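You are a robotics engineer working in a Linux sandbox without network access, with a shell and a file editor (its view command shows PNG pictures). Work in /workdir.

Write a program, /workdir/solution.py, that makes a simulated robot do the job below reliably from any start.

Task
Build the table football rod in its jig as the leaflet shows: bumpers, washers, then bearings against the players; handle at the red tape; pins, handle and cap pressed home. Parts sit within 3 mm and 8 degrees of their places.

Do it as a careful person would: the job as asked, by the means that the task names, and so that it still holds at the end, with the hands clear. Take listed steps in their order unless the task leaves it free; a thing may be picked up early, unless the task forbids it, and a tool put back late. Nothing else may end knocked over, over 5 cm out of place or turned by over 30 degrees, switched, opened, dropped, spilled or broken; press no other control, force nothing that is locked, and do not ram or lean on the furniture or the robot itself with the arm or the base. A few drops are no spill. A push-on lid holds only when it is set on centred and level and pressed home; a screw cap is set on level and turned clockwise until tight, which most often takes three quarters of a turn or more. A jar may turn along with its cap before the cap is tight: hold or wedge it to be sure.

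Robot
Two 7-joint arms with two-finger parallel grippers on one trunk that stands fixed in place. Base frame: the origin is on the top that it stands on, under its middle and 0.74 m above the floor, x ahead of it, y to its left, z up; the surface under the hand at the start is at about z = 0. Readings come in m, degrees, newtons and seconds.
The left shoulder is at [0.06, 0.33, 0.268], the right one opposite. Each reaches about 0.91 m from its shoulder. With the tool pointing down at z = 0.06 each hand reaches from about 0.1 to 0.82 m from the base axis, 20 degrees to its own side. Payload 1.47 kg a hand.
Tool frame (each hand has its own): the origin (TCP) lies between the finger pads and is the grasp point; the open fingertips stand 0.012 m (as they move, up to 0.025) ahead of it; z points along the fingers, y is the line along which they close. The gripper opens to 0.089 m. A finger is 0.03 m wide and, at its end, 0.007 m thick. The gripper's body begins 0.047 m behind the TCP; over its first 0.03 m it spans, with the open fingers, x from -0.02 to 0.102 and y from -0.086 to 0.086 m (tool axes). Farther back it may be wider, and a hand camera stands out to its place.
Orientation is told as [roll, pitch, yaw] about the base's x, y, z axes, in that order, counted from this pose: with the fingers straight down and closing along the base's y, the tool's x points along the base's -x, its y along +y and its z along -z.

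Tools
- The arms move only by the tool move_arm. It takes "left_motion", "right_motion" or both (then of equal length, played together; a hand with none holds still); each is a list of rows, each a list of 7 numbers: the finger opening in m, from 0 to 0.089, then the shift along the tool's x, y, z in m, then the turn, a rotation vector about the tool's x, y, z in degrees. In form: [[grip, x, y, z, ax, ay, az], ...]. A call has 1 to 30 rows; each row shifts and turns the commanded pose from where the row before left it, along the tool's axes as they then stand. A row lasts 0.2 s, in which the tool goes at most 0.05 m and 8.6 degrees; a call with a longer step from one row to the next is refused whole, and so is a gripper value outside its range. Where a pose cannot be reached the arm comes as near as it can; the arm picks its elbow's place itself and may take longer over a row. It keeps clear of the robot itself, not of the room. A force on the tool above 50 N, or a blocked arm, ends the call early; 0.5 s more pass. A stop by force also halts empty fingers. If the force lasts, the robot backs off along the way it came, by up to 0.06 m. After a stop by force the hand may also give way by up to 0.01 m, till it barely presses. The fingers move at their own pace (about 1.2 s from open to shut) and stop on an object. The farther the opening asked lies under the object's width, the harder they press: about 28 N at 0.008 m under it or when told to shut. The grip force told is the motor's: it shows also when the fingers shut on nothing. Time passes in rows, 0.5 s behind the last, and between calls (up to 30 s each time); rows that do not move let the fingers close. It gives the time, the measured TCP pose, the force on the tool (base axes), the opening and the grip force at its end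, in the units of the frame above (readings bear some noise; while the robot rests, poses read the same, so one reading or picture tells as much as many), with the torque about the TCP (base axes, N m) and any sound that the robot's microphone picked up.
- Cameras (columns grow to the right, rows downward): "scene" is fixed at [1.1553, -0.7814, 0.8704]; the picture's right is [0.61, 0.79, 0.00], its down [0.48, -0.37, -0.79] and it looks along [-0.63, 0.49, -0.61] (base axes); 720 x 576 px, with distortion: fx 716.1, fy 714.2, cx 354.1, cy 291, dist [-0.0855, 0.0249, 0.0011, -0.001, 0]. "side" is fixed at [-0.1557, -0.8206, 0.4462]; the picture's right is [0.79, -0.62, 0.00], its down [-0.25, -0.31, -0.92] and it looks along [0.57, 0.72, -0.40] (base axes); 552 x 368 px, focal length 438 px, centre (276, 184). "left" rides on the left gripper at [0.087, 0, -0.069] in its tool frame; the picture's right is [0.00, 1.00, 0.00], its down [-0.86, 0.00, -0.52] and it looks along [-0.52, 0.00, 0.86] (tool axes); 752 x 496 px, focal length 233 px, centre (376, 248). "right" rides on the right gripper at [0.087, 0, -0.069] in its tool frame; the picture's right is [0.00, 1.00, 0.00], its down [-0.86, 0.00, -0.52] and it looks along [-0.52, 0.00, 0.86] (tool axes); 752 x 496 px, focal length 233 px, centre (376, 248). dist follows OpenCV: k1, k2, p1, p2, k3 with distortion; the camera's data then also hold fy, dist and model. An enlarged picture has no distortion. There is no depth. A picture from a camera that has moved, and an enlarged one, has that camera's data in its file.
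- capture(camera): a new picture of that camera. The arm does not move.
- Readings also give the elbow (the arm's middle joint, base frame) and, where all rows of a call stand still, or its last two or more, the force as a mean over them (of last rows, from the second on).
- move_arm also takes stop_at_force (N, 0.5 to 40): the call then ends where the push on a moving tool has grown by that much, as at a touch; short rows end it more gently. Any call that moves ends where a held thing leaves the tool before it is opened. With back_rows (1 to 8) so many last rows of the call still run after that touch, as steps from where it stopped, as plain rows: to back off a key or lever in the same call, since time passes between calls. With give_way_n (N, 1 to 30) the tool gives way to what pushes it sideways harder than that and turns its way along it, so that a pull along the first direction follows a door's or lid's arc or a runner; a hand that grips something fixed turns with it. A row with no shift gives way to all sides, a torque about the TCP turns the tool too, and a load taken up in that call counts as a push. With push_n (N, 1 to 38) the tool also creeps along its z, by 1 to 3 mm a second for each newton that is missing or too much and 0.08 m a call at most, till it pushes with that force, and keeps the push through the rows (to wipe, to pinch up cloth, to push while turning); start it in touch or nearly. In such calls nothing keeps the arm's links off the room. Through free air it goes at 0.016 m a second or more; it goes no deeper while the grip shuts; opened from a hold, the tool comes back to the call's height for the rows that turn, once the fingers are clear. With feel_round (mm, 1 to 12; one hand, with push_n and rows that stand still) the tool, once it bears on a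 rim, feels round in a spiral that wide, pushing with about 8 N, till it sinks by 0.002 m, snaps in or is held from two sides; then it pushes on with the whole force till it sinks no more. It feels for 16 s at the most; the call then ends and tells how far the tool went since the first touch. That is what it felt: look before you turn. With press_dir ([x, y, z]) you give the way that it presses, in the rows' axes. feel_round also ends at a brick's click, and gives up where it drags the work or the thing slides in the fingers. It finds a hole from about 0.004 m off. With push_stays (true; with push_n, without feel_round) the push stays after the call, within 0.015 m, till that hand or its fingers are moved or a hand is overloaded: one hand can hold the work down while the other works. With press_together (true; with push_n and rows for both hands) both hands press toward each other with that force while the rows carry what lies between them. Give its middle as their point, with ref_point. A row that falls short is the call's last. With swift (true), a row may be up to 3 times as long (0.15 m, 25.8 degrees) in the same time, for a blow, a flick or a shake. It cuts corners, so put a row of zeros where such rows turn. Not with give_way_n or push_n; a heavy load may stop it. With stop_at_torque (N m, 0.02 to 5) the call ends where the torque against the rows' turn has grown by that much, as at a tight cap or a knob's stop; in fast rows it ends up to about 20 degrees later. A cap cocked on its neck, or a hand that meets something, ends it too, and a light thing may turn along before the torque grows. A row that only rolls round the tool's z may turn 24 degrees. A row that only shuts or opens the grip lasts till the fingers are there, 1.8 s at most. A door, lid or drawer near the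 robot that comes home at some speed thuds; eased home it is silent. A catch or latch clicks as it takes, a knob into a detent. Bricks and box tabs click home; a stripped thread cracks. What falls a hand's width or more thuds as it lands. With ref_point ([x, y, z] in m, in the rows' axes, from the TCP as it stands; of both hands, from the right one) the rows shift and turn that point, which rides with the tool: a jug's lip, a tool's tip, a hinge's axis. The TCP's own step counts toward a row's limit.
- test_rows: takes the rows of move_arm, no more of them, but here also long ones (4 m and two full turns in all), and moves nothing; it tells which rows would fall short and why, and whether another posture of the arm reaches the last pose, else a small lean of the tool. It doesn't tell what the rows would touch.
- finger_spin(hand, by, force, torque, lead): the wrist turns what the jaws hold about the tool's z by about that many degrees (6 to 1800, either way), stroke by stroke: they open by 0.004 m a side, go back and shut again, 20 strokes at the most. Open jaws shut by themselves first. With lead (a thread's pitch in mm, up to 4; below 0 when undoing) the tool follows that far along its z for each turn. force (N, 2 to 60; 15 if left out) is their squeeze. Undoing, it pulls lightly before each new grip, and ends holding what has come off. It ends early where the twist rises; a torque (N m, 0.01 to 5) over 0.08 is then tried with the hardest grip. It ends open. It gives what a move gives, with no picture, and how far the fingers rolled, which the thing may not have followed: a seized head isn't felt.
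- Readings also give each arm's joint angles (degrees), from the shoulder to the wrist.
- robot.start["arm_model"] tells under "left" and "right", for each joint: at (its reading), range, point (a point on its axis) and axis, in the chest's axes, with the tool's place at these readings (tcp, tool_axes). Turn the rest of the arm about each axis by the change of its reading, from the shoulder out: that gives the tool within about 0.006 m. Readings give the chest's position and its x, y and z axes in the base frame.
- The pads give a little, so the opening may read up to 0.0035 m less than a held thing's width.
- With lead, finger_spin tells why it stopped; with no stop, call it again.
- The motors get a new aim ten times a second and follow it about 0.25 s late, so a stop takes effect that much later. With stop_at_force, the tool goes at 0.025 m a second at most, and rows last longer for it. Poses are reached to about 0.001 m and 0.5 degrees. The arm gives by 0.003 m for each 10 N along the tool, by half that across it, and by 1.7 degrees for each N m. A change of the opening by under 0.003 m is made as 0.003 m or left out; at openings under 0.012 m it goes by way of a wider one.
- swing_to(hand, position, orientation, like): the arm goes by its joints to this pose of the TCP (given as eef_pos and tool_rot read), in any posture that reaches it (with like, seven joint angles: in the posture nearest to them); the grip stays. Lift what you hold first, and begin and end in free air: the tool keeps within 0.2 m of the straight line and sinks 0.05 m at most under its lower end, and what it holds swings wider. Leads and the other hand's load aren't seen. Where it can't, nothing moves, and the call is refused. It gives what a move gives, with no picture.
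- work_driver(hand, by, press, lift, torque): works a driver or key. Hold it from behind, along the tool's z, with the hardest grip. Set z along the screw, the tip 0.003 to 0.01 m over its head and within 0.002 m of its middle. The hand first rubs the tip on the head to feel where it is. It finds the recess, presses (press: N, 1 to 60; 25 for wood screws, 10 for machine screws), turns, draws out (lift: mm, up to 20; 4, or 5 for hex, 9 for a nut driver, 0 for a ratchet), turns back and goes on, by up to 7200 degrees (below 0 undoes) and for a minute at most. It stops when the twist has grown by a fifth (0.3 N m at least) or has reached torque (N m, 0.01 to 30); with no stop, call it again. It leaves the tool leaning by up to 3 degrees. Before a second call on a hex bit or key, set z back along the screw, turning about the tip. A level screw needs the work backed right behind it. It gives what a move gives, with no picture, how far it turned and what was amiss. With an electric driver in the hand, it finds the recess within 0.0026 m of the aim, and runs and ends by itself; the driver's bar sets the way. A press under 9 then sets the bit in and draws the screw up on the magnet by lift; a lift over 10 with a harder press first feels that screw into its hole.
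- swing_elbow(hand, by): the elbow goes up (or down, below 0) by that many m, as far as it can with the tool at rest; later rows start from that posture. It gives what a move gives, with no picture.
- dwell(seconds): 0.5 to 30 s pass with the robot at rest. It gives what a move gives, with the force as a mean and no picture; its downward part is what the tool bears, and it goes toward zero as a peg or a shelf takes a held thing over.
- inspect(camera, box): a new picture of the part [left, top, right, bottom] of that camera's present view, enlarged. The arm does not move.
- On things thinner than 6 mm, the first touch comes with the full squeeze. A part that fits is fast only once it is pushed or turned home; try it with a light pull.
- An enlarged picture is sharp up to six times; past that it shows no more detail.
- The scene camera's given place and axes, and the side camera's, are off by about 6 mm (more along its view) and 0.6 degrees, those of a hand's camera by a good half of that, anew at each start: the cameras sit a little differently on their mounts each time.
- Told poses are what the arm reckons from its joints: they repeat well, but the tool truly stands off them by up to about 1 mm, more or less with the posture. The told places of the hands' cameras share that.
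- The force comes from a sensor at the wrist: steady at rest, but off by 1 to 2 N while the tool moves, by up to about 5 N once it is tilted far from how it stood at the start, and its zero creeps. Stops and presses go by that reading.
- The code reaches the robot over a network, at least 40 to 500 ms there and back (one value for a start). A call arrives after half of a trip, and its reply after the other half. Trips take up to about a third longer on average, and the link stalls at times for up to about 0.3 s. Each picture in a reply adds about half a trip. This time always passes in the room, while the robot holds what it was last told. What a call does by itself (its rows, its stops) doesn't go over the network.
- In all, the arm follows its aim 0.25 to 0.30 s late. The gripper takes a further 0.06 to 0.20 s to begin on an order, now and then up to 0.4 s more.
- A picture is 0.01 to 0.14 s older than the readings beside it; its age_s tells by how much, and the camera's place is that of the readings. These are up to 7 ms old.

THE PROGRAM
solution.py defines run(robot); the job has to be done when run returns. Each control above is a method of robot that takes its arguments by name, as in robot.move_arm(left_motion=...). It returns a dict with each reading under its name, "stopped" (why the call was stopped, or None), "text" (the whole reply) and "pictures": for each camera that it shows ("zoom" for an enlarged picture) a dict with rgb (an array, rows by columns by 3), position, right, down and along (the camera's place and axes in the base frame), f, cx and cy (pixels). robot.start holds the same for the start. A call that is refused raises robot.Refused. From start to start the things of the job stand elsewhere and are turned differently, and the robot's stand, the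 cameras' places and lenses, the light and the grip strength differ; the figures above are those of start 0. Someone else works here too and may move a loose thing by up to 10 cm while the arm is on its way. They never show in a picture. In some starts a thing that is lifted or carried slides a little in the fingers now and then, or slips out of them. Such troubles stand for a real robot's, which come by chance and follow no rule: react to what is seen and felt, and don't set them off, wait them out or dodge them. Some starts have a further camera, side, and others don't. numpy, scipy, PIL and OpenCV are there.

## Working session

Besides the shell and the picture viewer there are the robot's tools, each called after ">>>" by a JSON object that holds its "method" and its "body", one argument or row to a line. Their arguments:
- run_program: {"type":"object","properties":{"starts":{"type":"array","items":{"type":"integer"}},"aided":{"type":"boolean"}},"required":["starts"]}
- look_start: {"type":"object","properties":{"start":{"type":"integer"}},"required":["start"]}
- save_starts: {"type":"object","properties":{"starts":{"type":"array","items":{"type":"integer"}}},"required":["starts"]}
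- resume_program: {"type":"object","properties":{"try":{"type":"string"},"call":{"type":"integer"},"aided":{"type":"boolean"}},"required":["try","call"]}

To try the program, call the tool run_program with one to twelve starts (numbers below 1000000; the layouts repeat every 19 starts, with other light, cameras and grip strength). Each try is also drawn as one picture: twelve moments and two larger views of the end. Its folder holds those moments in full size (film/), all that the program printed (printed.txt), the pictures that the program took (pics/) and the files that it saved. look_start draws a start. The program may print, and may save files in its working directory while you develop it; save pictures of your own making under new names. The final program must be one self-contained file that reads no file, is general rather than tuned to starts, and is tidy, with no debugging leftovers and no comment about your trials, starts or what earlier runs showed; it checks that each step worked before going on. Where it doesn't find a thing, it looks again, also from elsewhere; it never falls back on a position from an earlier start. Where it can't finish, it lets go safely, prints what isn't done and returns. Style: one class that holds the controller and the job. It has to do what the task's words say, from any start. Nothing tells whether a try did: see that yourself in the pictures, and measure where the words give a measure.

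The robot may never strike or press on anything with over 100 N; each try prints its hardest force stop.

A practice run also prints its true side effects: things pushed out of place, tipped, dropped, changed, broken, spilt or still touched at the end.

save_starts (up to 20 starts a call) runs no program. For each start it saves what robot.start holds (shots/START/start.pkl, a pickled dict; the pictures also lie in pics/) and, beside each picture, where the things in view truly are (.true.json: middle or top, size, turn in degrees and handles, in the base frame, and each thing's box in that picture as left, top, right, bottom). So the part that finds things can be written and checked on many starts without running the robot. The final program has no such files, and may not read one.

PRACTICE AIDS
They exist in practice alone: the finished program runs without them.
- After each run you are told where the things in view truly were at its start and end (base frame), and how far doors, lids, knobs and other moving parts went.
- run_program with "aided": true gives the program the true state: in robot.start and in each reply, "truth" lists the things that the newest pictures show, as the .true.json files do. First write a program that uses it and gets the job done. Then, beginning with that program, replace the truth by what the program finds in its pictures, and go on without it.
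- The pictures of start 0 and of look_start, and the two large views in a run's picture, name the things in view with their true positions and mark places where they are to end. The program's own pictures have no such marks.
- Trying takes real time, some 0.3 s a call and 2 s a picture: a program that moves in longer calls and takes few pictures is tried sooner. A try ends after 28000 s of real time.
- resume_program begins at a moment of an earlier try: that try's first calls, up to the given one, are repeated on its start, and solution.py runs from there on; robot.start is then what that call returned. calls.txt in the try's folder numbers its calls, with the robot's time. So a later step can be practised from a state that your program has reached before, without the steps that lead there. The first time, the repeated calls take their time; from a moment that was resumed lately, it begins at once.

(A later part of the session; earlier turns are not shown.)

```bash
cd /workdir && cat src/d_vision.py
```

```text
    def survey(self, stands=STANDS):
        """Pictures of the whole work top, taken by both hands from high up."""
        views = []
        for ahead, aside, pitch in stands:
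            for hand in sorted(HANDS, key=lambda hand: SIDE[hand] * spot(self.pose(hand))[1]):
                self.travel(hand, frame([ahead, SIDE[hand] * aside, 0.30], attitude(180.0, pitch)))
            views += [self.enlarge(hand, [left, 0, left + 440, 290]) for hand in HANDS for left in (0, 312)]
        return views

    def screw_views(self, hand):
        """Pictures of the jig's screws from all round."""
        jig, views = self.all_of("jig")[0], []
        self.park(OTHER[hand])
        for along, yaw, slant, distance in ((0, 180, 0, 0.22), (1, 90, 25, 0.2), (-1, 90, -10, 0.2),
                                            (0, 180, 30, 0.27), (-1, 270, 25, 0.2), (1, 270, -10, 0.2)):
            point = placed(jig.pose, SCREWS.mean(0) + Y * along * SCREWS[:, 1].max())
            self.travel(hand, self.viewpoint(hand, point, distance, yaw, slant))
            views.append(self.snap(hand, point, 0.15 if along else 0.22))
        return views

    def calibrate(self, views):
        """Finds the jig's place, how each camera sits on its hand and how far each arm is off."""
        jig, seen = self.all_of("jig")[0], []
        for view in views:
            for screw in SCREWS:
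                pose = jig.pose @ frame(screw)
                if in_view(view, spot(pose), 25.0):
                    pose = search(view, "screw", [pose], 0.012)[0]
                    pose, mark = fit([view], "screw", pose, (3, 3, 0, 0, 0, 0), reach=0.002)
                    if mark > FAIR:
                        seen.append((view, screw, project(view, spot(pose))))
        if min(sum(view.hand == hand for view, _, _ in seen) for hand in HANDS) < 6:
            raise Trouble("the jig's screws were not seen")
        sigma = np.array([0.02, 0.02, 0, 0, 0, 0.03] + ([0.0035] * 3 + [0.007] * 3 + [0.0006, 0.0006, 0.001]) * 2)

        def unpack(values):
            jig_error, *errors = np.split(values * sigma, [6, 15])
            return (jig.pose @ twist(jig_error), {hand: twist(error[:6]) for hand, error in zip(HANDS, errors)},
                    {hand: error[6:] for hand, error in zip(HANDS, errors)})

        def misses(values):
            pose, mount_error, bias = unpack(values)
            rows = [values]
            for view, screw, pixel in seen:
                local = placed(inverse(view.pose @ mount_error[view.hand]), placed(pose, screw) + bias[view.hand])
                rows.append((local[:2] - (pixel - view.centre) * local[2] / view.f) / 0.0003)
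            return np.concatenate(rows)

        values = least_squares(misses, np.zeros(len(sigma)), loss="soft_l1", f_scale=2.0).x
        values = least_squares(misses, values, loss="cauchy", f_scale=2.5).x
        jig.pose, self.mount_error, self.bias = unpack(values)
        self.aim = {hand: shifted(self.aim[hand], -self.bias[hand]) for hand in HANDS}

    # ------------------------------------------------------------------ finding things

    def all_of(self, kind):
        return [thing for thing in self.things if thing.kind == kind]

    def scenery(self, point, reach, skip=()):
        """The known pieces round a point."""
        return [(pose, part) for pose, part in self.pieces(skip) if np.linalg.norm(gap_to(pose, part, point)) < reach]

    def ground(self, point):
        """The height of the board or of the table under a point."""
        boards = [(thing.pose, DRAWINGS[thing.kind][0]) for thing in self.all_of("jig") + self.all_of("tray")]
        return max([0.0] + [part.high[2] for pose, part in boards if not gap_to(pose, part, point)[:2].any()])

    def resting(self, kind, pose):
        """The pose after a pin's shank has sunk onto the table or onto the edge of a board, unless it is propped up."""
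        if kind != "pin" or upright(pose):
            return pose
        level, lengths = frame(spot(pose), level_axes(pose)), np.linspace(0.008, 0.032, 9)
        rises = [self.ground(point) + 0.002 - spot(pose)[2] for point in placed(level, np.outer(lengths, X))]
        least = np.degrees(np.arctan2(rises, lengths)).max()
        return pose if slope(axis(pose, 0)) > least + 10.0 else level @ frame(axes=turn(Y, -least))

    def squared(self, kind, pose):
        """A freely measured pose without the roll of a round part, and without a slight tilt or gap to the ground."""
        if not askew(kind, pose):
            rise = slope(axis(pose, 0))
            rise -= wrap(rise, 90.0) * (abs(wrap(rise, 90.0)) < 6.0 and kind != "pin")
            pose = frame(spot(pose), level_axes(pose) @ turn(Y, -rise))
        gap = corners_of(kind, pose)[:, 2].min() - self.ground(spot(pose))
        return self.resting(kind, shifted(pose, -Z * gap * (abs(gap) < 0.002)))

    def turnings(self, kind, pose, point, turns):
        return [self.resting(kind, trial) for trial in turned_about(pose, point, np.array(turns))]

    def taken(self, point, kind, skip):
        """Whether a patch at this point belongs to a thing that is known already."""
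        skip = list(skip) + ([] if kind in FIXTURES else self.all_of("jig") + self.all_of("tray"))
        skip += self.all_of("rod") if kind == "rest" else []
        return any(np.linalg.norm(gap_to(pose, part, [*point[:2], placed(pose, part.middle)[2]])) < 0.002
                   for pose, part in self.walls + self.pieces(skip))

    def has_room(self, kind, pose, skip):
        """Whether a part could lie so without being inside another thing, or being a known one."""
        if any(np.linalg.norm(spot(pose) - spot(thing.pose)) < 0.008 for thing in self.all_of(kind)
               if thing.name not in [other.name for other in skip]):
            return False
        skip = list(skip) + self.all_of("leaflet") + (self.all_of("tray") if kind in IN_TRAY else [])
        return self.clearance(corners_of(kind, pose)[None], 0.0, skip)[0] > -0.0025

    def match(self, views, kind, lie, place, skip=()):
        """Fits a thing that lies so to the patch at a place. Returns its pose and a mark."""
        span, step, reach = SWEEPS.get(kind, (180.0, 12.0, 0.0075))
        corners = corners_of(kind)
        lying = shifted(lie, -placed(lie, np.array(KIT[kind].patch) * MM) * [1, 1, 0])
        foot = frame([*place[:2], 0.0 if kind in FIXTURES else self.ground(place)])
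        scenery = self.scenery(spot(foot @ lying), np.linalg.norm(corners, axis=1).max() + 0.05, skip)

        def merit(view):
            steepness = unit(spot(view.pose) - place)[2]
            return in_view(view, place, 15.0) * (0.1 + in_view(view, placed(foot @ lying, corners)).mean()) * steepness

        stands = {}
        for view in sorted(filter(merit, views), key=merit, reverse=True):
            stands.setdefault(tuple(spot(view.pose).round(2)), view)
        views = list(stands.values())[:3]
        views = [view for view in views if merit(view) > 0.6 * merit(views[0])]
        best = foot @ lying, 0.0
        for view in views[:2]:
            pose = search(view, kind, self.turnings(kind, foot @ lying, place, np.arange(-span, span, step)), reach, scenery)[0]
            turns = self.turnings(kind, pose, placed(pose, np.array(KIT[kind].patch) * MM), (0.0, -0.4 * step, 0.4 * step))
            pose = search(view, kind, turns, max(0.0045, reach / 5), scenery)[0]
            spread = (reach / 2 / MM, reach / 2 / MM, 0, 0, 0, step / 2)
            result = fit([view] if kind == "jig" else views, kind, pose, spread, scenery, reach=max(0.003, reach / 4))
            best = max(best, result, key=lambda result: result[1])
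            if not FAIR / 3 < best[1] < KIT[kind].sure:
                break
        return best

    def detect(self, views, kind, lie, count, skip=(), beyond=False):
        """Marks and poses for up to so many things of a kind that lie so in the views, besides the known ones."""
        entry = KIT[kind]
        height = placed(lie, np.array(entry.patch) * MM)[2] + (0.003 if kind in IN_TRAY else 0.0)
        size = 1.8 * DRAWINGS[kind][0].high[1:] if upright(lie) else np.array(entry.size) * MM
        places = [placed(tray.pose, [x * MM, y * MM, height + 0.003]) for tray in self.all_of("tray")
                  for nest, x, y, _, _ in NESTS if nest == kind]
        places += list(patches(views, entry.colours, size, height, self.table | beyond))
        peaks = (place for place in places if not self.taken(place, kind, skip))
        found = []
        for _, place in zip(range(4 + 6 * count), peaks):
            pose, mark = self.match(views, kind, lie, place, skip)
            if mark > entry.sure / 2 and (kind in FIXTURES or self.has_room(kind, pose, skip)):
                found = sorted(found + [(mark, pose)], key=lambda result: -result[0])
                found = [(mark, pose) for index, (mark, pose) in enumerate(found) if not any(
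                    np.linalg.norm(spot(pose) - spot(other)) < max(size) for _, other in found[:index])]
            if sum(mark > entry.sure for mark, _ in found) >= count:
                break
        return found[:count]

    def note(self, views, kinds):
        """Adds the things of these kinds that the views show and that are not known yet."""
        for kind in kinds:
            known = len(self.all_of(kind))
            if known < KIT[kind].count:
                for number, (mark, pose) in enumerate(self.detect(views, kind, LIES[kind], KIT[kind].count - known), known + 1):
                    self.things.append(SimpleNamespace(name=f"{kind} {number}", kind=kind, pose=LIES[kind], fitted=False,
                                                       doubtful=mark < KIT[kind].sure and kind in GRIPS))
                    self.update(self.things[-1], pose)

    def overlook(self, point, distance, span, **wishes):
        """A picture from above a point, in a list that is empty where no hand gets there."""
        hand = self.visit(point, distance, **wishes)
        return [self.snap(hand, point, span)] if hand else []

    def sweep(self):
        """Closer pictures of the whole work top, piece by piece."""
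        return [view for index, aside in enumerate(np.arange(-0.54, 0.55, 0.18))
                for ahead in (0.16, 0.36, 0.54)[::1 if index % 2 else -1]
                for view in self.overlook(np.array([ahead, aside, 0.0]), 0.26, 0.3)]

    def take_stock(self):
        """Finds the jig, calibrates the cameras on it, and finds everything else."""
        views = self.survey()
        self.table = table_top(views)
        self.note(views, ["jig"])
        if not self.things:
            views += self.survey(OTHER_STANDS)
            self.note(views, ["jig"])
        if not self.things:
            raise Trouble("the jig was not found")
        self.calibrate([view for hand in HANDS for view in self.screw_views(hand)])
        for view in views:
            view.pose = shifted(view.pose @ self.mount_error[view.hand], -self.bias[view.hand])
        self.note(views, KIT)
        for look in (lambda: self.survey(OTHER_STANDS), self.sweep):
            if self.missing():
                self.note(look(), KIT)
        if self.missing():
            raise Trouble("not found: " + ", ".join(self.missing()))
        for thing in self.things:
            if thing.doubtful:
                self.find_again(thing)

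    def missing(self):
        return [kind for kind in KIT if kind not in ("pin block", "rest", "dish") and len(self.all_of(kind)) < KIT[kind].count]

    def look_round(self, thing, place, reach):
        """Seeks a part near a place, whichever way up it lies and on whatever. Returns False if it is not there."""
        kind, place = thing.kind, place * [1, 1, 0] + Z * 0.02
        span, views = 2 * (reach + extent(kind)[1]), []
        for slant in (0.0, 35.0, 35.0, 35.0):
            views += self.overlook(place, 0.2, span, slants=(slant,), unlike=views)
        if views:
            pose, mark = hunt(views, kind, place, reach, self.scenery(place, span, [thing]) + self.walls)
            if mark > 0.38:
                self.update(thing, self.squared(kind, pose))
                thing.fitted = kind in IN_TRAY and any(
                    rod.fitted and np.linalg.norm(placed(inverse(rod.pose), spot(pose))[1:]) < 0.004 for rod in self.all_of("rod"))
                return True
        return False

    def find_again(self, thing):
        """Looks for a thing that is not where it was: nearby, all over the table, and then as far beyond it as the
        thing may have rolled. Checks finds from close by."""
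        kind, last, refuted = thing.kind, spot(thing.pose) * [1, 1, 0], []
        lies = [LIES[kind]] + ([UPENDED[kind]] if kind in UPENDED else [])
        thing.fitted = False
        if kind in GRIPS and self.look_round(thing, last, 0.08):
            return
        for look, roll in ((lambda: self.overlook(last, 0.28, 0.34), 0.0), (self.survey, 0.0),
                           (lambda: self.survey(OTHER_STANDS), 0.4), (self.sweep, 0.4)):
            views, beyond = look(), np.linalg.norm(level_grid(0.0) - last, axis=2) < roll
            finds = [find for lie in lies for find in self.detect(views, kind, lie, 2 + len(refuted), [thing], beyond)]
            for first_mark, pose in sorted(finds, key=lambda find: -find[0])[:3 + len(refuted)]:
                place = placed(pose, np.array(KIT[kind].patch) * MM)
                if all(np.linalg.norm(place - other) > 0.02 for other in refuted):
                    close = self.overlook(place, 0.19, 2 * extent(kind)[1] + 0.06)
                    pose, mark = max((self.match(close, kind, lie, place, [thing]) for lie in lies), key=lambda find: find[1])
                    needed = np.clip(1.3 - first_mark / KIT[kind].sure, 0.55, 0.75) * KIT[kind].sure
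                    if kind in GRIPS and mark > 0.7 * needed and self.look_round(thing, place, 0.03):
                        return
                    if mark > needed:
                        self.update(thing, pose)
                        return
                    refuted.append(place)
        raise Trouble(f"the {kind} was not found again")

    def update(self, thing, pose):
        """A part that looks alike from both ends is taken to point about as before, or down."""
        if thing.kind in (*IN_TRAY, "chest") and axis(pose, 0) @ (axis(thing.pose, 0) - 0.3 * Z) < 0:
            pose = pose @ END_FOR_END
        thing.pose = pose

    # ------------------------------------------------------------------ close looks

    def in_the_way(self, thing):
        """The pieces round a thing and in the hands, which may hide it or lie behind it."""
        middle, radius = extent(thing.kind)
        return self.scenery(placed(thing.pose, middle), radius + 0.04, [thing]) + [
            (self.held_pose(hand), part) for hand in HANDS if self.held[hand] for part in DRAWINGS[self.held[hand][0].kind]]

    def measure(self, view, thing, spread, turns=(0.0,), reach=0.009):
        """Corrects a thing's pose by a close view. Returns False if it is not about where it should be."""
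        middle, scenery = placed(thing.pose, extent(thing.kind)[0]), self.in_the_way(thing)
        axes = np.eye(3) if upright(thing.pose) else level_axes(thing.pose)
        plane = axes[:, 0], axes[:, 1] * (spread[1] >= spread[0] / 2)
        found = search(view, thing.kind, self.turnings(thing.kind, thing.pose, middle, turns), reach, scenery, plane)[0]
        pose, mark = max((fit([view], thing.kind, pose, spread, scenery, axes, 0.002) for pose in (thing.pose, found)),
                         key=lambda result: result[1])
        if mark > 0.6 * KIT[thing.kind].sure:
            thing.pose = pose
        return mark > 0.6 * KIT[thing.kind].sure

    def look_at(self, hand, thing, spread, turns=(0.0,), reach=0.009):
        middle, radius = extent(thing.kind)
        return self.measure(self.snap(hand, placed(thing.pose, middle), 2 * radius + 0.035), thing, spread, turns, reach)

    def confirm(self, hand, thing, spread, reach=0.009):
        """Whether a thing is about where it should be, seen from here or else from elsewhere. If not, it is sought."""
        if hand and self.look_at(hand, thing, spread, reach=reach):
            return True
        for slant in (0.0, 30.0):
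            hand = self.visit(spot(thing.pose), 0.19, slants=(slant,))
            if hand and self.look_at(hand, thing, spread, reach=reach):
                return True
        self.find_again(thing)
        return False

    def look_in_hand(self, hand, toward=None):
        """Measures how the held thing sits in the fingers. Returns the view, which may take in a point too,
        or None if the thing has slid too far to be measured."""
        thing, tool, pose = self.held[hand][0], self.pose(hand), self.held_pose(hand)
        middle, radius = extent(thing.kind)
        middle = placed(pose, middle)
        toward = middle if toward is None else toward
        view = self.snap(hand, (middle + toward) / 2, 2 * radius + 0.025 + np.linalg.norm(toward - middle) / 2)
        scenery = self.scenery(middle, radius + 0.1)
        pinch = placed(tool, Z * (tip_reach(self.width(hand)) - 0.005))
        firm = fit([view], thing.kind, pose, (1.2, 0.3, 1.2, 0.3, 1.5, 0.7), scenery, tool[:3, :3], 0.002)
        pivots = float(not upright(pose))
        turns = np.unique(np.array([0.0, -7.0, 7.0, -14.0, 14.0, -24.0, 24.0]) * pivots)
        slid = search(view, thing.kind, turned_about(pose, pinch, turns, axis(tool, 1)), 0.009, scenery, (Z, np.zeros(3)))[0]
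        slid = fit([view], thing.kind, slid, (2, 0.3, 3 * pivots, 0.3, 6 * pivots, 1), scenery, tool[:3, :3], 0.003)
        shown = [mark * len(outline(view, thing.kind, pose, scenery).points) for pose, mark in (firm, slid)]
        found, mark = slid if slid[1] > firm[1] + 0.08 and shown[1] > shown[0] else firm
        if mark < (FAIR if thing.kind == "pin" else 1.75 * FAIR):
            return None
        self.held[hand] = thing, inverse(found) @ tool
        return None if apart(found @ inverse(pose) @ frame(pinch), frame(pinch), 0.0045, 9.0) else view
```

```bash
cd /workdir && cat src/e_handling.py
```

```text
    # ------------------------------------------------------------------ taking and setting down

    def grasps(self, thing):
        """Ways to hold a part that lies as usual with nothing over it: the tool's pose in its frame, its width
        there, and a demerit."""
        if askew(thing.kind, thing.pose) or not self.can_slide(thing, Z * HOVER):
            return []
        ways, level = [], turn(Z, heading(axis(thing.pose, 1)) - 90.0)
        ground = min(self.ground(spot(thing.pose)), max(0.0, corners_of(thing.kind, thing.pose)[:, 2].min() + 0.001))
        grips = UPENDED_GRIPS if upright(thing.pose) else GRIPS
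        for yaw, width, (along, height), depth, floor, pitches, aside, demerit in grips.get(thing.kind, ()):
            middle = spot(thing.pose) + (axis(thing.pose, 0) * along + Z * height) * MM
            rolls = (0, -10, 10) if demerit and depth > 0 else (0,)
            for side, pitch, roll, offset in product((0.0, 180.0), pitches, rolls, {0, -aside, aside}):
                axes = level @ attitude(yaw + side, pitch, roll)
                pose = frame(middle - axes @ [offset * MM, 0.0, tip_reach(width * MM) - depth * MM], axes)
                lift = max(0.0, ground + floor * MM - lowest_tip(pose, width * MM))
                if lift <= 0.7 * max(depth, 0) * MM:
                    ways.append(SimpleNamespace(
                        pose=inverse(thing.pose) @ shifted(pose, Z * lift), width=width * MM, exact=not demerit, slanted=False,
                        demerit=demerit + abs(pitch - pitches[0]) / 250 + (abs(offset) + abs(roll)) / 150))
        return ways

    def pinches(self, thing):
        """Ways to pinch any part anywhere between two opposite sides, going in and out along the fingers."""
        ways, points = [], placed(thing.pose, skin(thing.kind, 6000)[0])
        middle, lines = points.mean(0), thing.pose[:3, :3].T
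        if thing.kind not in HALVES and upright(thing.pose):
            lines = turn(Z, np.arange(0.0, 180.0, 30.0)) @ X
        for line, side, pitch in product(lines, (0.0, 180.0), LEANS + (-40, 45, 60)):
            axes = turn(Z, heading(line) - 90.0) @ turn(X, slope(line)) @ attitude(side, pitch)
            if abs(slope(line)) > 35.0 or not self.can_slide(thing, -axes[:, 2] * HOVER):
                continue
            local = (points - middle) @ axes
            for offset in np.arange(local[:, 0].min() - 0.003, local[:, 0].max() + 0.004, 0.005):
                beside, found = local[np.abs(local[:, 0] - offset) < FINGER_EDGE], []
                for tip in beside[:, 2].min() + np.arange(0.004, 0.03, 0.003):
                    between = beside[beside[:, 2] < tip]
                    faces = between[:, 1].min(), between[:, 1].max()
                    inner = between[(np.abs(between[:, 0] - offset) < 0.009) & (between[:, 2] < tip - 0.002)]
                    pads = [inner[np.abs(inner[:, 1] - face) < 0.00015][:, ::2] for face in faces]
                    width = round(faces[1] - faces[0], 3)
                    pose = frame(middle + axes @ [offset, np.mean(faces), tip - tip_reach(width)], axes)
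                    if (min(map(len, pads)) > 5 and np.linalg.norm(pads[0].mean(0) - pads[1].mean(0)) < 0.004
                            and width < 0.06 and tip - local[:, 2].min() < 0.06 and lowest_tip(pose, width) > 0.0003):
                        x, z = pads[0].mean(0)
                        found.append(SimpleNamespace(pose=inverse(thing.pose) @ pose, width=width, slanted=True, demerit=(
                            0.1 + abs(pitch) / 400 + abs(x - offset) / 0.05 + 0.3 * max(0.0, 1.0 - (tip - z) / 0.006))))
                ways += found[:3:2]
        return ways

    def marks(self, thing, ways, poses, gap, skip=(), slanted=False):
        """Marks for holding a thing at some poses, by hand, pose and way to hold it."""
        marks = np.zeros((len(HANDS), len(poses), len(ways)))
        for width in {way.width for way in ways}:
            chosen = [index for index, way in enumerate(ways) if way.width == width]
            tools = (np.asarray(poses)[:, None] @ np.array([ways[index].pose for index in chosen])).reshape(-1, 4, 4)
            for row, hand in enumerate(HANDS):
                low = self.rate(hand, tools, width + gap, (thing, *skip), slanted=slanted)
                high = (self.postures(hand, shifted(tools, Z * HOVER))[1] - 3.0) / 10.0
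                mark = np.minimum(low, high)
                marks[row][:, chosen] = (mark * (1.0 - 0.5 * axis(tools, 1)[:, 2] ** 2 * (mark > 0))).reshape(len(poses), -1)
        return marks - [way.demerit for way in ways] * (marks > 0) * marks

    def open_places(self, thing, axes=None):
        """Poses on open table, away from where the rod is to go, at which a thing can be put down in some attitude."""
        ground = level_grid(0.012)[70:250:10, 220:-220:10].reshape(-1, 3)
        free = np.minimum(self.clearance(ground[:, None], 0.0, (thing,), enough=0.1),
                          np.abs(placed(inverse(self.all_of("jig")[0].pose), ground)[:, 0]) - 0.02)
        merit = np.minimum(free - extent(thing.kind)[1], 0.045) - 0.03 * np.abs(ground[:, 1])
        if axes is None:
            axes = (thing.pose if thing.kind in UPENDED and upright(thing.pose) else LIES[thing.kind])[:3, :3]
        lie = frame(-axes @ extent(thing.kind)[0], axes)
        lie = shifted(lie, -Z * corners_of(thing.kind, lie)[:, 2].min())
        poses = []
        for _ in range(3):
            place = ground[merit.argmax()] * [1, 1, 0]
            merit[np.linalg.norm(ground - place, axis=1) < 0.15] = -1.0
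            poses += list(frame(place, turn(Z, np.arange(0.0, 360.0, 30.0))) @ lie)
        return np.array(poses)

    def best_plan(self, thing, ways, here, there, goals, direct=False):
        """The hand, way and goal with the best marks both for taking a thing and for setting it down. The nearer
        hand is preferred."""
        both = np.minimum(here, there) + 0.1 * (here + there) * (np.minimum(here, there) > 0)
        both *= (0.9 + 0.1 * axis(goals, 0) @ axis(thing.pose, 0))[:, None] if thing.kind in IN_TRAY else 1.0
        reach = np.linalg.norm([spot(thing.pose) - self.shoulder[hand] for hand in HANDS], axis=1)
        row, goal, way = best = np.unravel_index(np.argmax(both * (1.0 - 0.3 * reach)[:, None, None]), both.shape)
        return SimpleNamespace(thing=thing, hand=HANDS[row], way=ways[way], goal=goals[goal], direct=direct, mark=both[best])

    def plan_usual(self, thing, goals, skip, aside):
        """Picks a hand, a way to hold the thing and a goal; or a place on the way, if none suits."""
        ways = self.grasps(thing)
        exact = [way for way in ways if way.exact]
        if not exact:
            return SimpleNamespace(thing=thing, direct=False, mark=0.0)
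        there = self.marks(thing, exact, goals, 0.004, skip)
        direct = self.best_plan(thing, exact, self.marks(thing, exact, [thing.pose], 0.005), there, goals, True)
        if direct.mark > 0.5 and not aside:
            return direct
        here = self.marks(thing, ways, [thing.pose], 0.005)
        places = self.open_places(thing)
        onward = np.minimum(self.marks(thing, exact, places, 0.012), there.max(1, keepdims=True)).max((0, 2))
        chosen = np.argsort(-here.max((0, 1)))[:8]
        ways = [ways[index] for index in chosen]
        down = np.minimum(self.marks(thing, ways, places, 0.008), onward[:, None])
        staged = self.best_plan(thing, ways, here[:, :, chosen], down, places)
        return staged if aside or direct.mark <= 0 or staged.mark > 1.3 * direct.mark + 0.15 else direct

    def plan(self, thing, goals, skip=(), aside=False):
        """A part that cannot be taken as usual is pinched and laid on open table. One that has tumbled too far for
        that is set down so that it topples the right way, or stands nearer to it."""
        best = self.plan_usual(thing, goals, skip, aside)
        if best.mark > TIGHT:
            return best
        ways = self.pinches(thing)
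        here = self.marks(thing, ways, [thing.pose], 0.005, slanted=True)
        tilts = [tilt for tilt in (45, 60, 75, 90) if tilt < 75.0 - slope(axis(thing.pose, 2)) and thing.kind in HALVES]
        for axes in [None] + [turn(about, tilt) for tilt in tilts for about in (Y, -Y, X, -X)]:
            places = self.open_places(thing, axes)
            tools = [(shifted(places[0], Z * 0.001) @ way.pose, way.width) for way in ways]
            merits = [lowest_tip(*tool) > 0 and placed(tool[0], hand_cloud(0.05)[0])[:, 2].min() > -0.003 for tool in tools]
            merits = np.maximum(here.max((0, 1)), 0.0) * merits
            chosen = np.argsort(-merits)[:min(10, np.count_nonzero(merits))]
            if len(chosen):
                some = [ways[index] for index in chosen]
                plan = self.best_plan(thing, some, here[:, :, chosen], self.marks(thing, some, places, 0.008), places)
                best = max(best, plan, key=lambda plan: plan.mark)
            if best.mark > min(FAIR, 0.7 * here.max(initial=0.0)):
                break
        return best

    def pick(self, hand, thing, way):
        """Takes a thing and lifts it. Returns False if it has to be planned anew."""
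        def mark(gap, ample=0.006):
            return self.rate(hand, (thing.pose @ way.pose)[None], way.width + gap, (thing,), ample, way.slanted)[0]

        self.park(OTHER[hand])
        planned = thing.pose
        up = -axis(planned @ way.pose, 2) if way.slanted else Z
        gap = max((0.02, 0.014, 0.009, 0.005), key=lambda gap: gap + mark(gap, 0.003) + 50.0 * min(
            0.0, lowest_tip(planned @ way.pose, way.width + gap) - self.ground(spot(planned))))
        self.set_grip(hand, max(way.width + gap, 0.024))
        self.travel(hand, shifted(planned @ way.pose, up * HOVER))
        turns = [0.0, -8.0, 8.0] + ([180.0, 172.0, 188.0] if thing.kind == "pin" else [])
        if not self.look_at(hand, thing, (3, 3, 0, 0, 0, 6), turns):
            self.find_again(thing)
            return False
        tool = thing.pose @ way.pose
        if angle_between(thing.pose, planned) > 15 or mark(gap) <= 0:
            return False
        self.opening[hand] = way.width + gap
        self.settle(hand, shifted(tool, up * 0.03))
        if self.shift(hand, -up * 0.012, step=0.004, stop_at_force=4.0):
            self.settle(hand, shifted(tool, up * 0.018))
            self.shift(hand, -up * 0.018, step=0.003, rest=1, stop_at_force=4.0)
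        if (spot(self.pose(hand)) - spot(tool)) @ up > 0.002:
            self.setbacks += [(either, pose, 0.3) for either in HANDS for pose in (tool, tool @ END_FOR_END)]
            self.shift(hand, up * HOVER)
            return False
        self.settle(hand, tool)
        self.set_grip(hand, way.width - SQUEEZE.get(thing.kind, 0.008))
        if abs(self.width(hand) - way.width) > 0.0045:
            self.setbacks.append((hand, tool, 0.6))
            self.release(hand, way.width + gap, up)
            return False
        self.held[hand] = thing, inverse(thing.pose) @ tool @ frame(spot(inverse(tool) @ self.pose(hand)) * [1, 0, 1])
        self.shift(hand, up * 0.012, step=0.006)
        self.shift(hand, up * (HOVER - 0.012), step=0.02)
        return True

    def release(self, hand, opening, up=Z):
        """Opens the fingers and lifts the hand as far as it will go."""
        if self.held[hand]:
            self.held[hand][0].pose = self.held_pose(hand)
        self.held[hand] = None
        self.set_grip(hand, opening)
        with suppress(Blocked):
            self.shift(hand, up * 0.015, step=0.008)
            self.shift(hand, up * (HOVER - 0.015))

    def carry(self, hand, pose, toward=None):
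        """Brings the held thing to a pose in free air and returns a view of it. If it has slid, it is set down."""
        self.travel(hand, pose @ self.held[hand][1])
        view = self.look_in_hand(hand, toward)
        if view is None:
            raise Lost(self.put_aside(hand))
        return view

    def bring(self, hand, pose):
        """Moves the held thing to a pose nearby, on a way that should be free."""
        tool = pose @ self.held[hand][1]
        if not self.move(hand, tool, step=0.005, stop_at_force=5.0):
            self.setbacks.append((hand, tool, 0.3))
            self.shift(hand, Z * HOVER)
            raise Blocked("something is in the way of a part")
        self.settle(hand, tool)

    def feel_down(self, hand, goal, force=3.0):
        """Lowers the held thing to a goal's height, or till it touches. Returns how far above it it stays."""
        def above():
            return spot(self.held_pose(hand))[2] - spot(goal)[2]

        self.shift(hand, -Z * (above() + 0.002), step=0.0015, rest=1, stop_at_force=force)
        return above()

    def ease_off(self, hand):
        """Stops pressing down, so that the fingers do not drag the thing along as they open."""
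        self.move(hand, shifted(self.pose(hand), Z * 0.0005))

    def put_down(self, hand, pose):
        """Sets the held thing on the table, however it has come to sit in the fingers."""
        thing, grasp = self.held[hand]
        self.travel(hand, shifted(pose, Z * HOVER) @ grasp)
        doubt = 0.008 if self.look_in_hand(hand) else 0.028
        self.shift(hand, Z * (doubt - corners_of(thing.kind, self.held_pose(hand))[:, 2].min()), step=0.02)
        self.shift(hand, -Z * (doubt + 0.004), step=0.0015, rest=1, stop_at_force=2.0)
        self.ease_off(hand)
        self.release(hand, self.width(hand) + 0.012)
        thing.pose = shifted(pose, (spot(thing.pose) - spot(pose)) * [1, 1, 0])
        if askew(thing.kind, pose):
            self.find_again(thing)

    def put_aside(self, hand):
        """Sets the held thing on the best open place, if need be as it lay before, and returns it."""
        thing, grasp = self.held[hand]
        places = np.concatenate([self.open_places(thing), self.open_places(thing, thing.pose[:3, :3])])
        marks = self.rate(hand, shifted(places, Z * 0.003) @ grasp, self.opening[hand] + 0.02)
        marks[:len(marks) // 2] *= 3.0
        self.put_down(hand, places[marks.argmax()])
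        return thing

    def handiest(self, stages, opening, skip, hands=HANDS):
        """The hand, and the first pose of the series, that suit best all along; and their mark."""
        options = []
        for hand in hands:
            marks = np.min([self.rate(hand, poses, opening, skip) for poses in stages], 0)
            effort = np.abs(self.postures(hand, stages[0])[0] - self.joints(hand)).max(1) / 1000
            effort += np.linalg.norm(spot(stages[0]) - self.shoulder[hand], axis=1) + 2.0 * (1.0 + axis(stages[0], 2)[:, 2])
            best = np.argmax(marks - effort)
            options.append((marks[best] - effort[best], hand, stages[0][best], marks[best]))
        return max(options, key=lambda option: option[0])[1:]

    def plan_shove(self, thing, push):
        """How shut fingers can best move a thing over the ground, and a mark. A part is dragged by its top, and
        a pin rolls at half the fingers' pace as it goes sideways. Anything else is pushed from behind."""
        way, corners, start = unit(push), corners_of(thing.kind, thing.pose), spot(thing.pose)
        if thing.kind in GRIPS:
            along, across, _ = level_axes(thing.pose).T
            radius = DRAWINGS["pin"][0].high[2] * (thing.kind == "pin")
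            slack = across * (push @ across) * (radius > 0)
            middle = np.append(start[:2], corners[:, 2].max() - radius) - slack / 2
            tools = np.array([frame(middle, turn(along, lean) @ attitude(heading(along) + yaw))
                              @ frame([x, y, -radius - tip_reach(0.0)]) for lean, yaw, x, y in product(
                                  (0, -12, 12) if radius else (0,), range(0, 360, 30), (0, -0.007, 0.007), (0, -0.004, 0.004))])
        else:
            slack = way * 0.004
            behind = start + way * (((corners - start) @ way).min() - FINGER_EDGE) - slack + Z * 0.007
            tools = np.array([frame(behind, attitude(heading(way) + yaw, pitch, roll)) @ frame(-Z * tip_reach(0.0))
                              for yaw, pitch, roll in product((0, 180), LEANS[:3], LEANS[:3])])
        stages = [shifted(tools, offset) for offset in (*np.linspace(0.0, push + slack, 5), Z * HOVER)]
        hand, tool, mark = self.handiest(stages, 0.0, [thing])
        return SimpleNamespace(hand=hand, tool=tool, push=push, stroke=push + slack, mark=mark)

    def can_slide(self, thing, push, earlier=0.0):
        """Whether a thing can be moved so, after an earlier push, without running into another."""
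        swept = placed(thing.pose, skin(thing.kind, 400)[0]) + earlier + np.linspace(0.0, 1.0, 12)[:, None, None] * push
        free = self.clearance(swept, 0.0, [thing])
        return free.min() > min(free[0], 0.0) - 0.0015

    def shove(self, thing, plan):
        hand, before = plan.hand, thing.pose
        self.park(OTHER[hand])
        self.set_grip(hand, 0.0)
        self.travel(hand, shifted(plan.tool, Z * HOVER))
        self.settle(hand, shifted(plan.tool, Z * 0.035))
        arrived = self.move(hand, shifted(plan.tool, Z * 0.004), step=0.005, stop_at_force=4.0)
        if arrived and thing.kind in GRIPS:
            self.shift(hand, -Z * 0.008, step=0.001, stop_at_force=2.5)
            self.shift(hand, plan.stroke, step=0.003, push_n=4.0, press_dir=(-self.aim[hand][2, :3]).tolist())
        elif arrived:
            self.shift(hand, -Z * 0.004)
            self.shift(hand, plan.stroke, step=0.003, stop_at_force=5.0)
            self.shift(hand, -unit(plan.stroke) * 0.003)
        self.shift(hand, Z * HOVER)
        self.set_grip(hand, 0.04)
        self.find_again(thing)
        if not apart(before, thing.pose, 0.004, 15.0):
            self.setbacks.append((hand, plan.tool, 0.3))

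    def openness(self, thing, pushes):
        """The share of the space round a thing that is empty, after each of some pushes."""
        half = DRAWINGS[thing.kind][0].high[1]
        rings = [(*point, height) for more, height in OPEN_RINGS for point in circle(half + more, 24)]
        points = spot(thing.pose) * [1, 1, 0] + Z * self.ground(spot(thing.pose)) + pushes[:, None] + rings
        return (self.clearance(points.reshape(-1, 1, 3), 0.0, [thing]) > 0).reshape(len(pushes), -1).mean(1)

    def free(self, thing):
        """Drags a part that is hard to take to where it has more room. Returns False if there is no way to."""
        if thing.kind in IN_TRAY:
            return False
        asides = (0, -6, 6, -12, 12) if thing.kind == "pin" else (0, -20, 20, -40, 40)
        pushes = np.array(list(product((0, -15, 15, -30, 30, -50, 50, -75, 75), asides, [0]))) @ level_axes(thing.pose).T * MM
        pushes = pushes[[self.can_slide(thing, push) for push in pushes]]
        room = self.openness(thing, pushes) + [0.3 * self.can_slide(thing, Z * HOVER, push) for push in pushes]
        gains = room - room[0] - 0.02 - np.linalg.norm(pushes, axis=1)
        best = SimpleNamespace(mark=0.0)
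        for index in np.argsort(-gains)[:min(8, np.sum(gains > 0))]:
            best = max(best, self.plan_shove(thing, pushes[index]), key=lambda plan: plan.mark)
            if best.mark > FAIR:
                break
        if best.mark > 0:
            self.shove(thing, best)
        return best.mark > 0

    def loose(self, kind):
        """The parts of a kind that are still to be fitted; one that has strayed onto the jig comes first."""
        things, jig = [thing for thing in self.all_of(kind) if not thing.fitted], self.all_of("jig")[0]
        return [thing for thing in things if not gap_to(jig.pose, DRAWINGS["jig"][0], spot(thing.pose))[:2].any()] or things

    def fetch(self, things, goals, skip=(), aside=False):
        """Gets one of some things into a hand that can bring it to one of the goals; or only lays it on open table."""
        setbacks = len(self.setbacks)
        for _ in range(12):
            plans = [self.plan(thing, goals, skip, aside) for thing in things]
            plan = max(plans, key=lambda plan: plan.mark + 0.5 * plan.direct * (plan.mark > FAIR))
            if plan.mark < (TIGHT if len(self.setbacks) == setbacks else 3 * TIGHT):
                before = plan.thing.pose
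                self.find_again(plan.thing)
                if apart(before, plan.thing.pose, 0.005, 10.0) or self.free(plan.thing):
                    continue
                plan = self.plan(plan.thing, goals, skip, aside)
            if plan.mark <= 0:
                break
            if self.pick(plan.hand, plan.thing, plan.way):
                if not plan.direct:
                    self.put_down(plan.hand, plan.goal)
                if plan.direct or aside:
                    return plan.hand, plan.thing, plan.goal
        if not aside:
            raise Trouble(f"a {things[0].kind} could not be taken")
```

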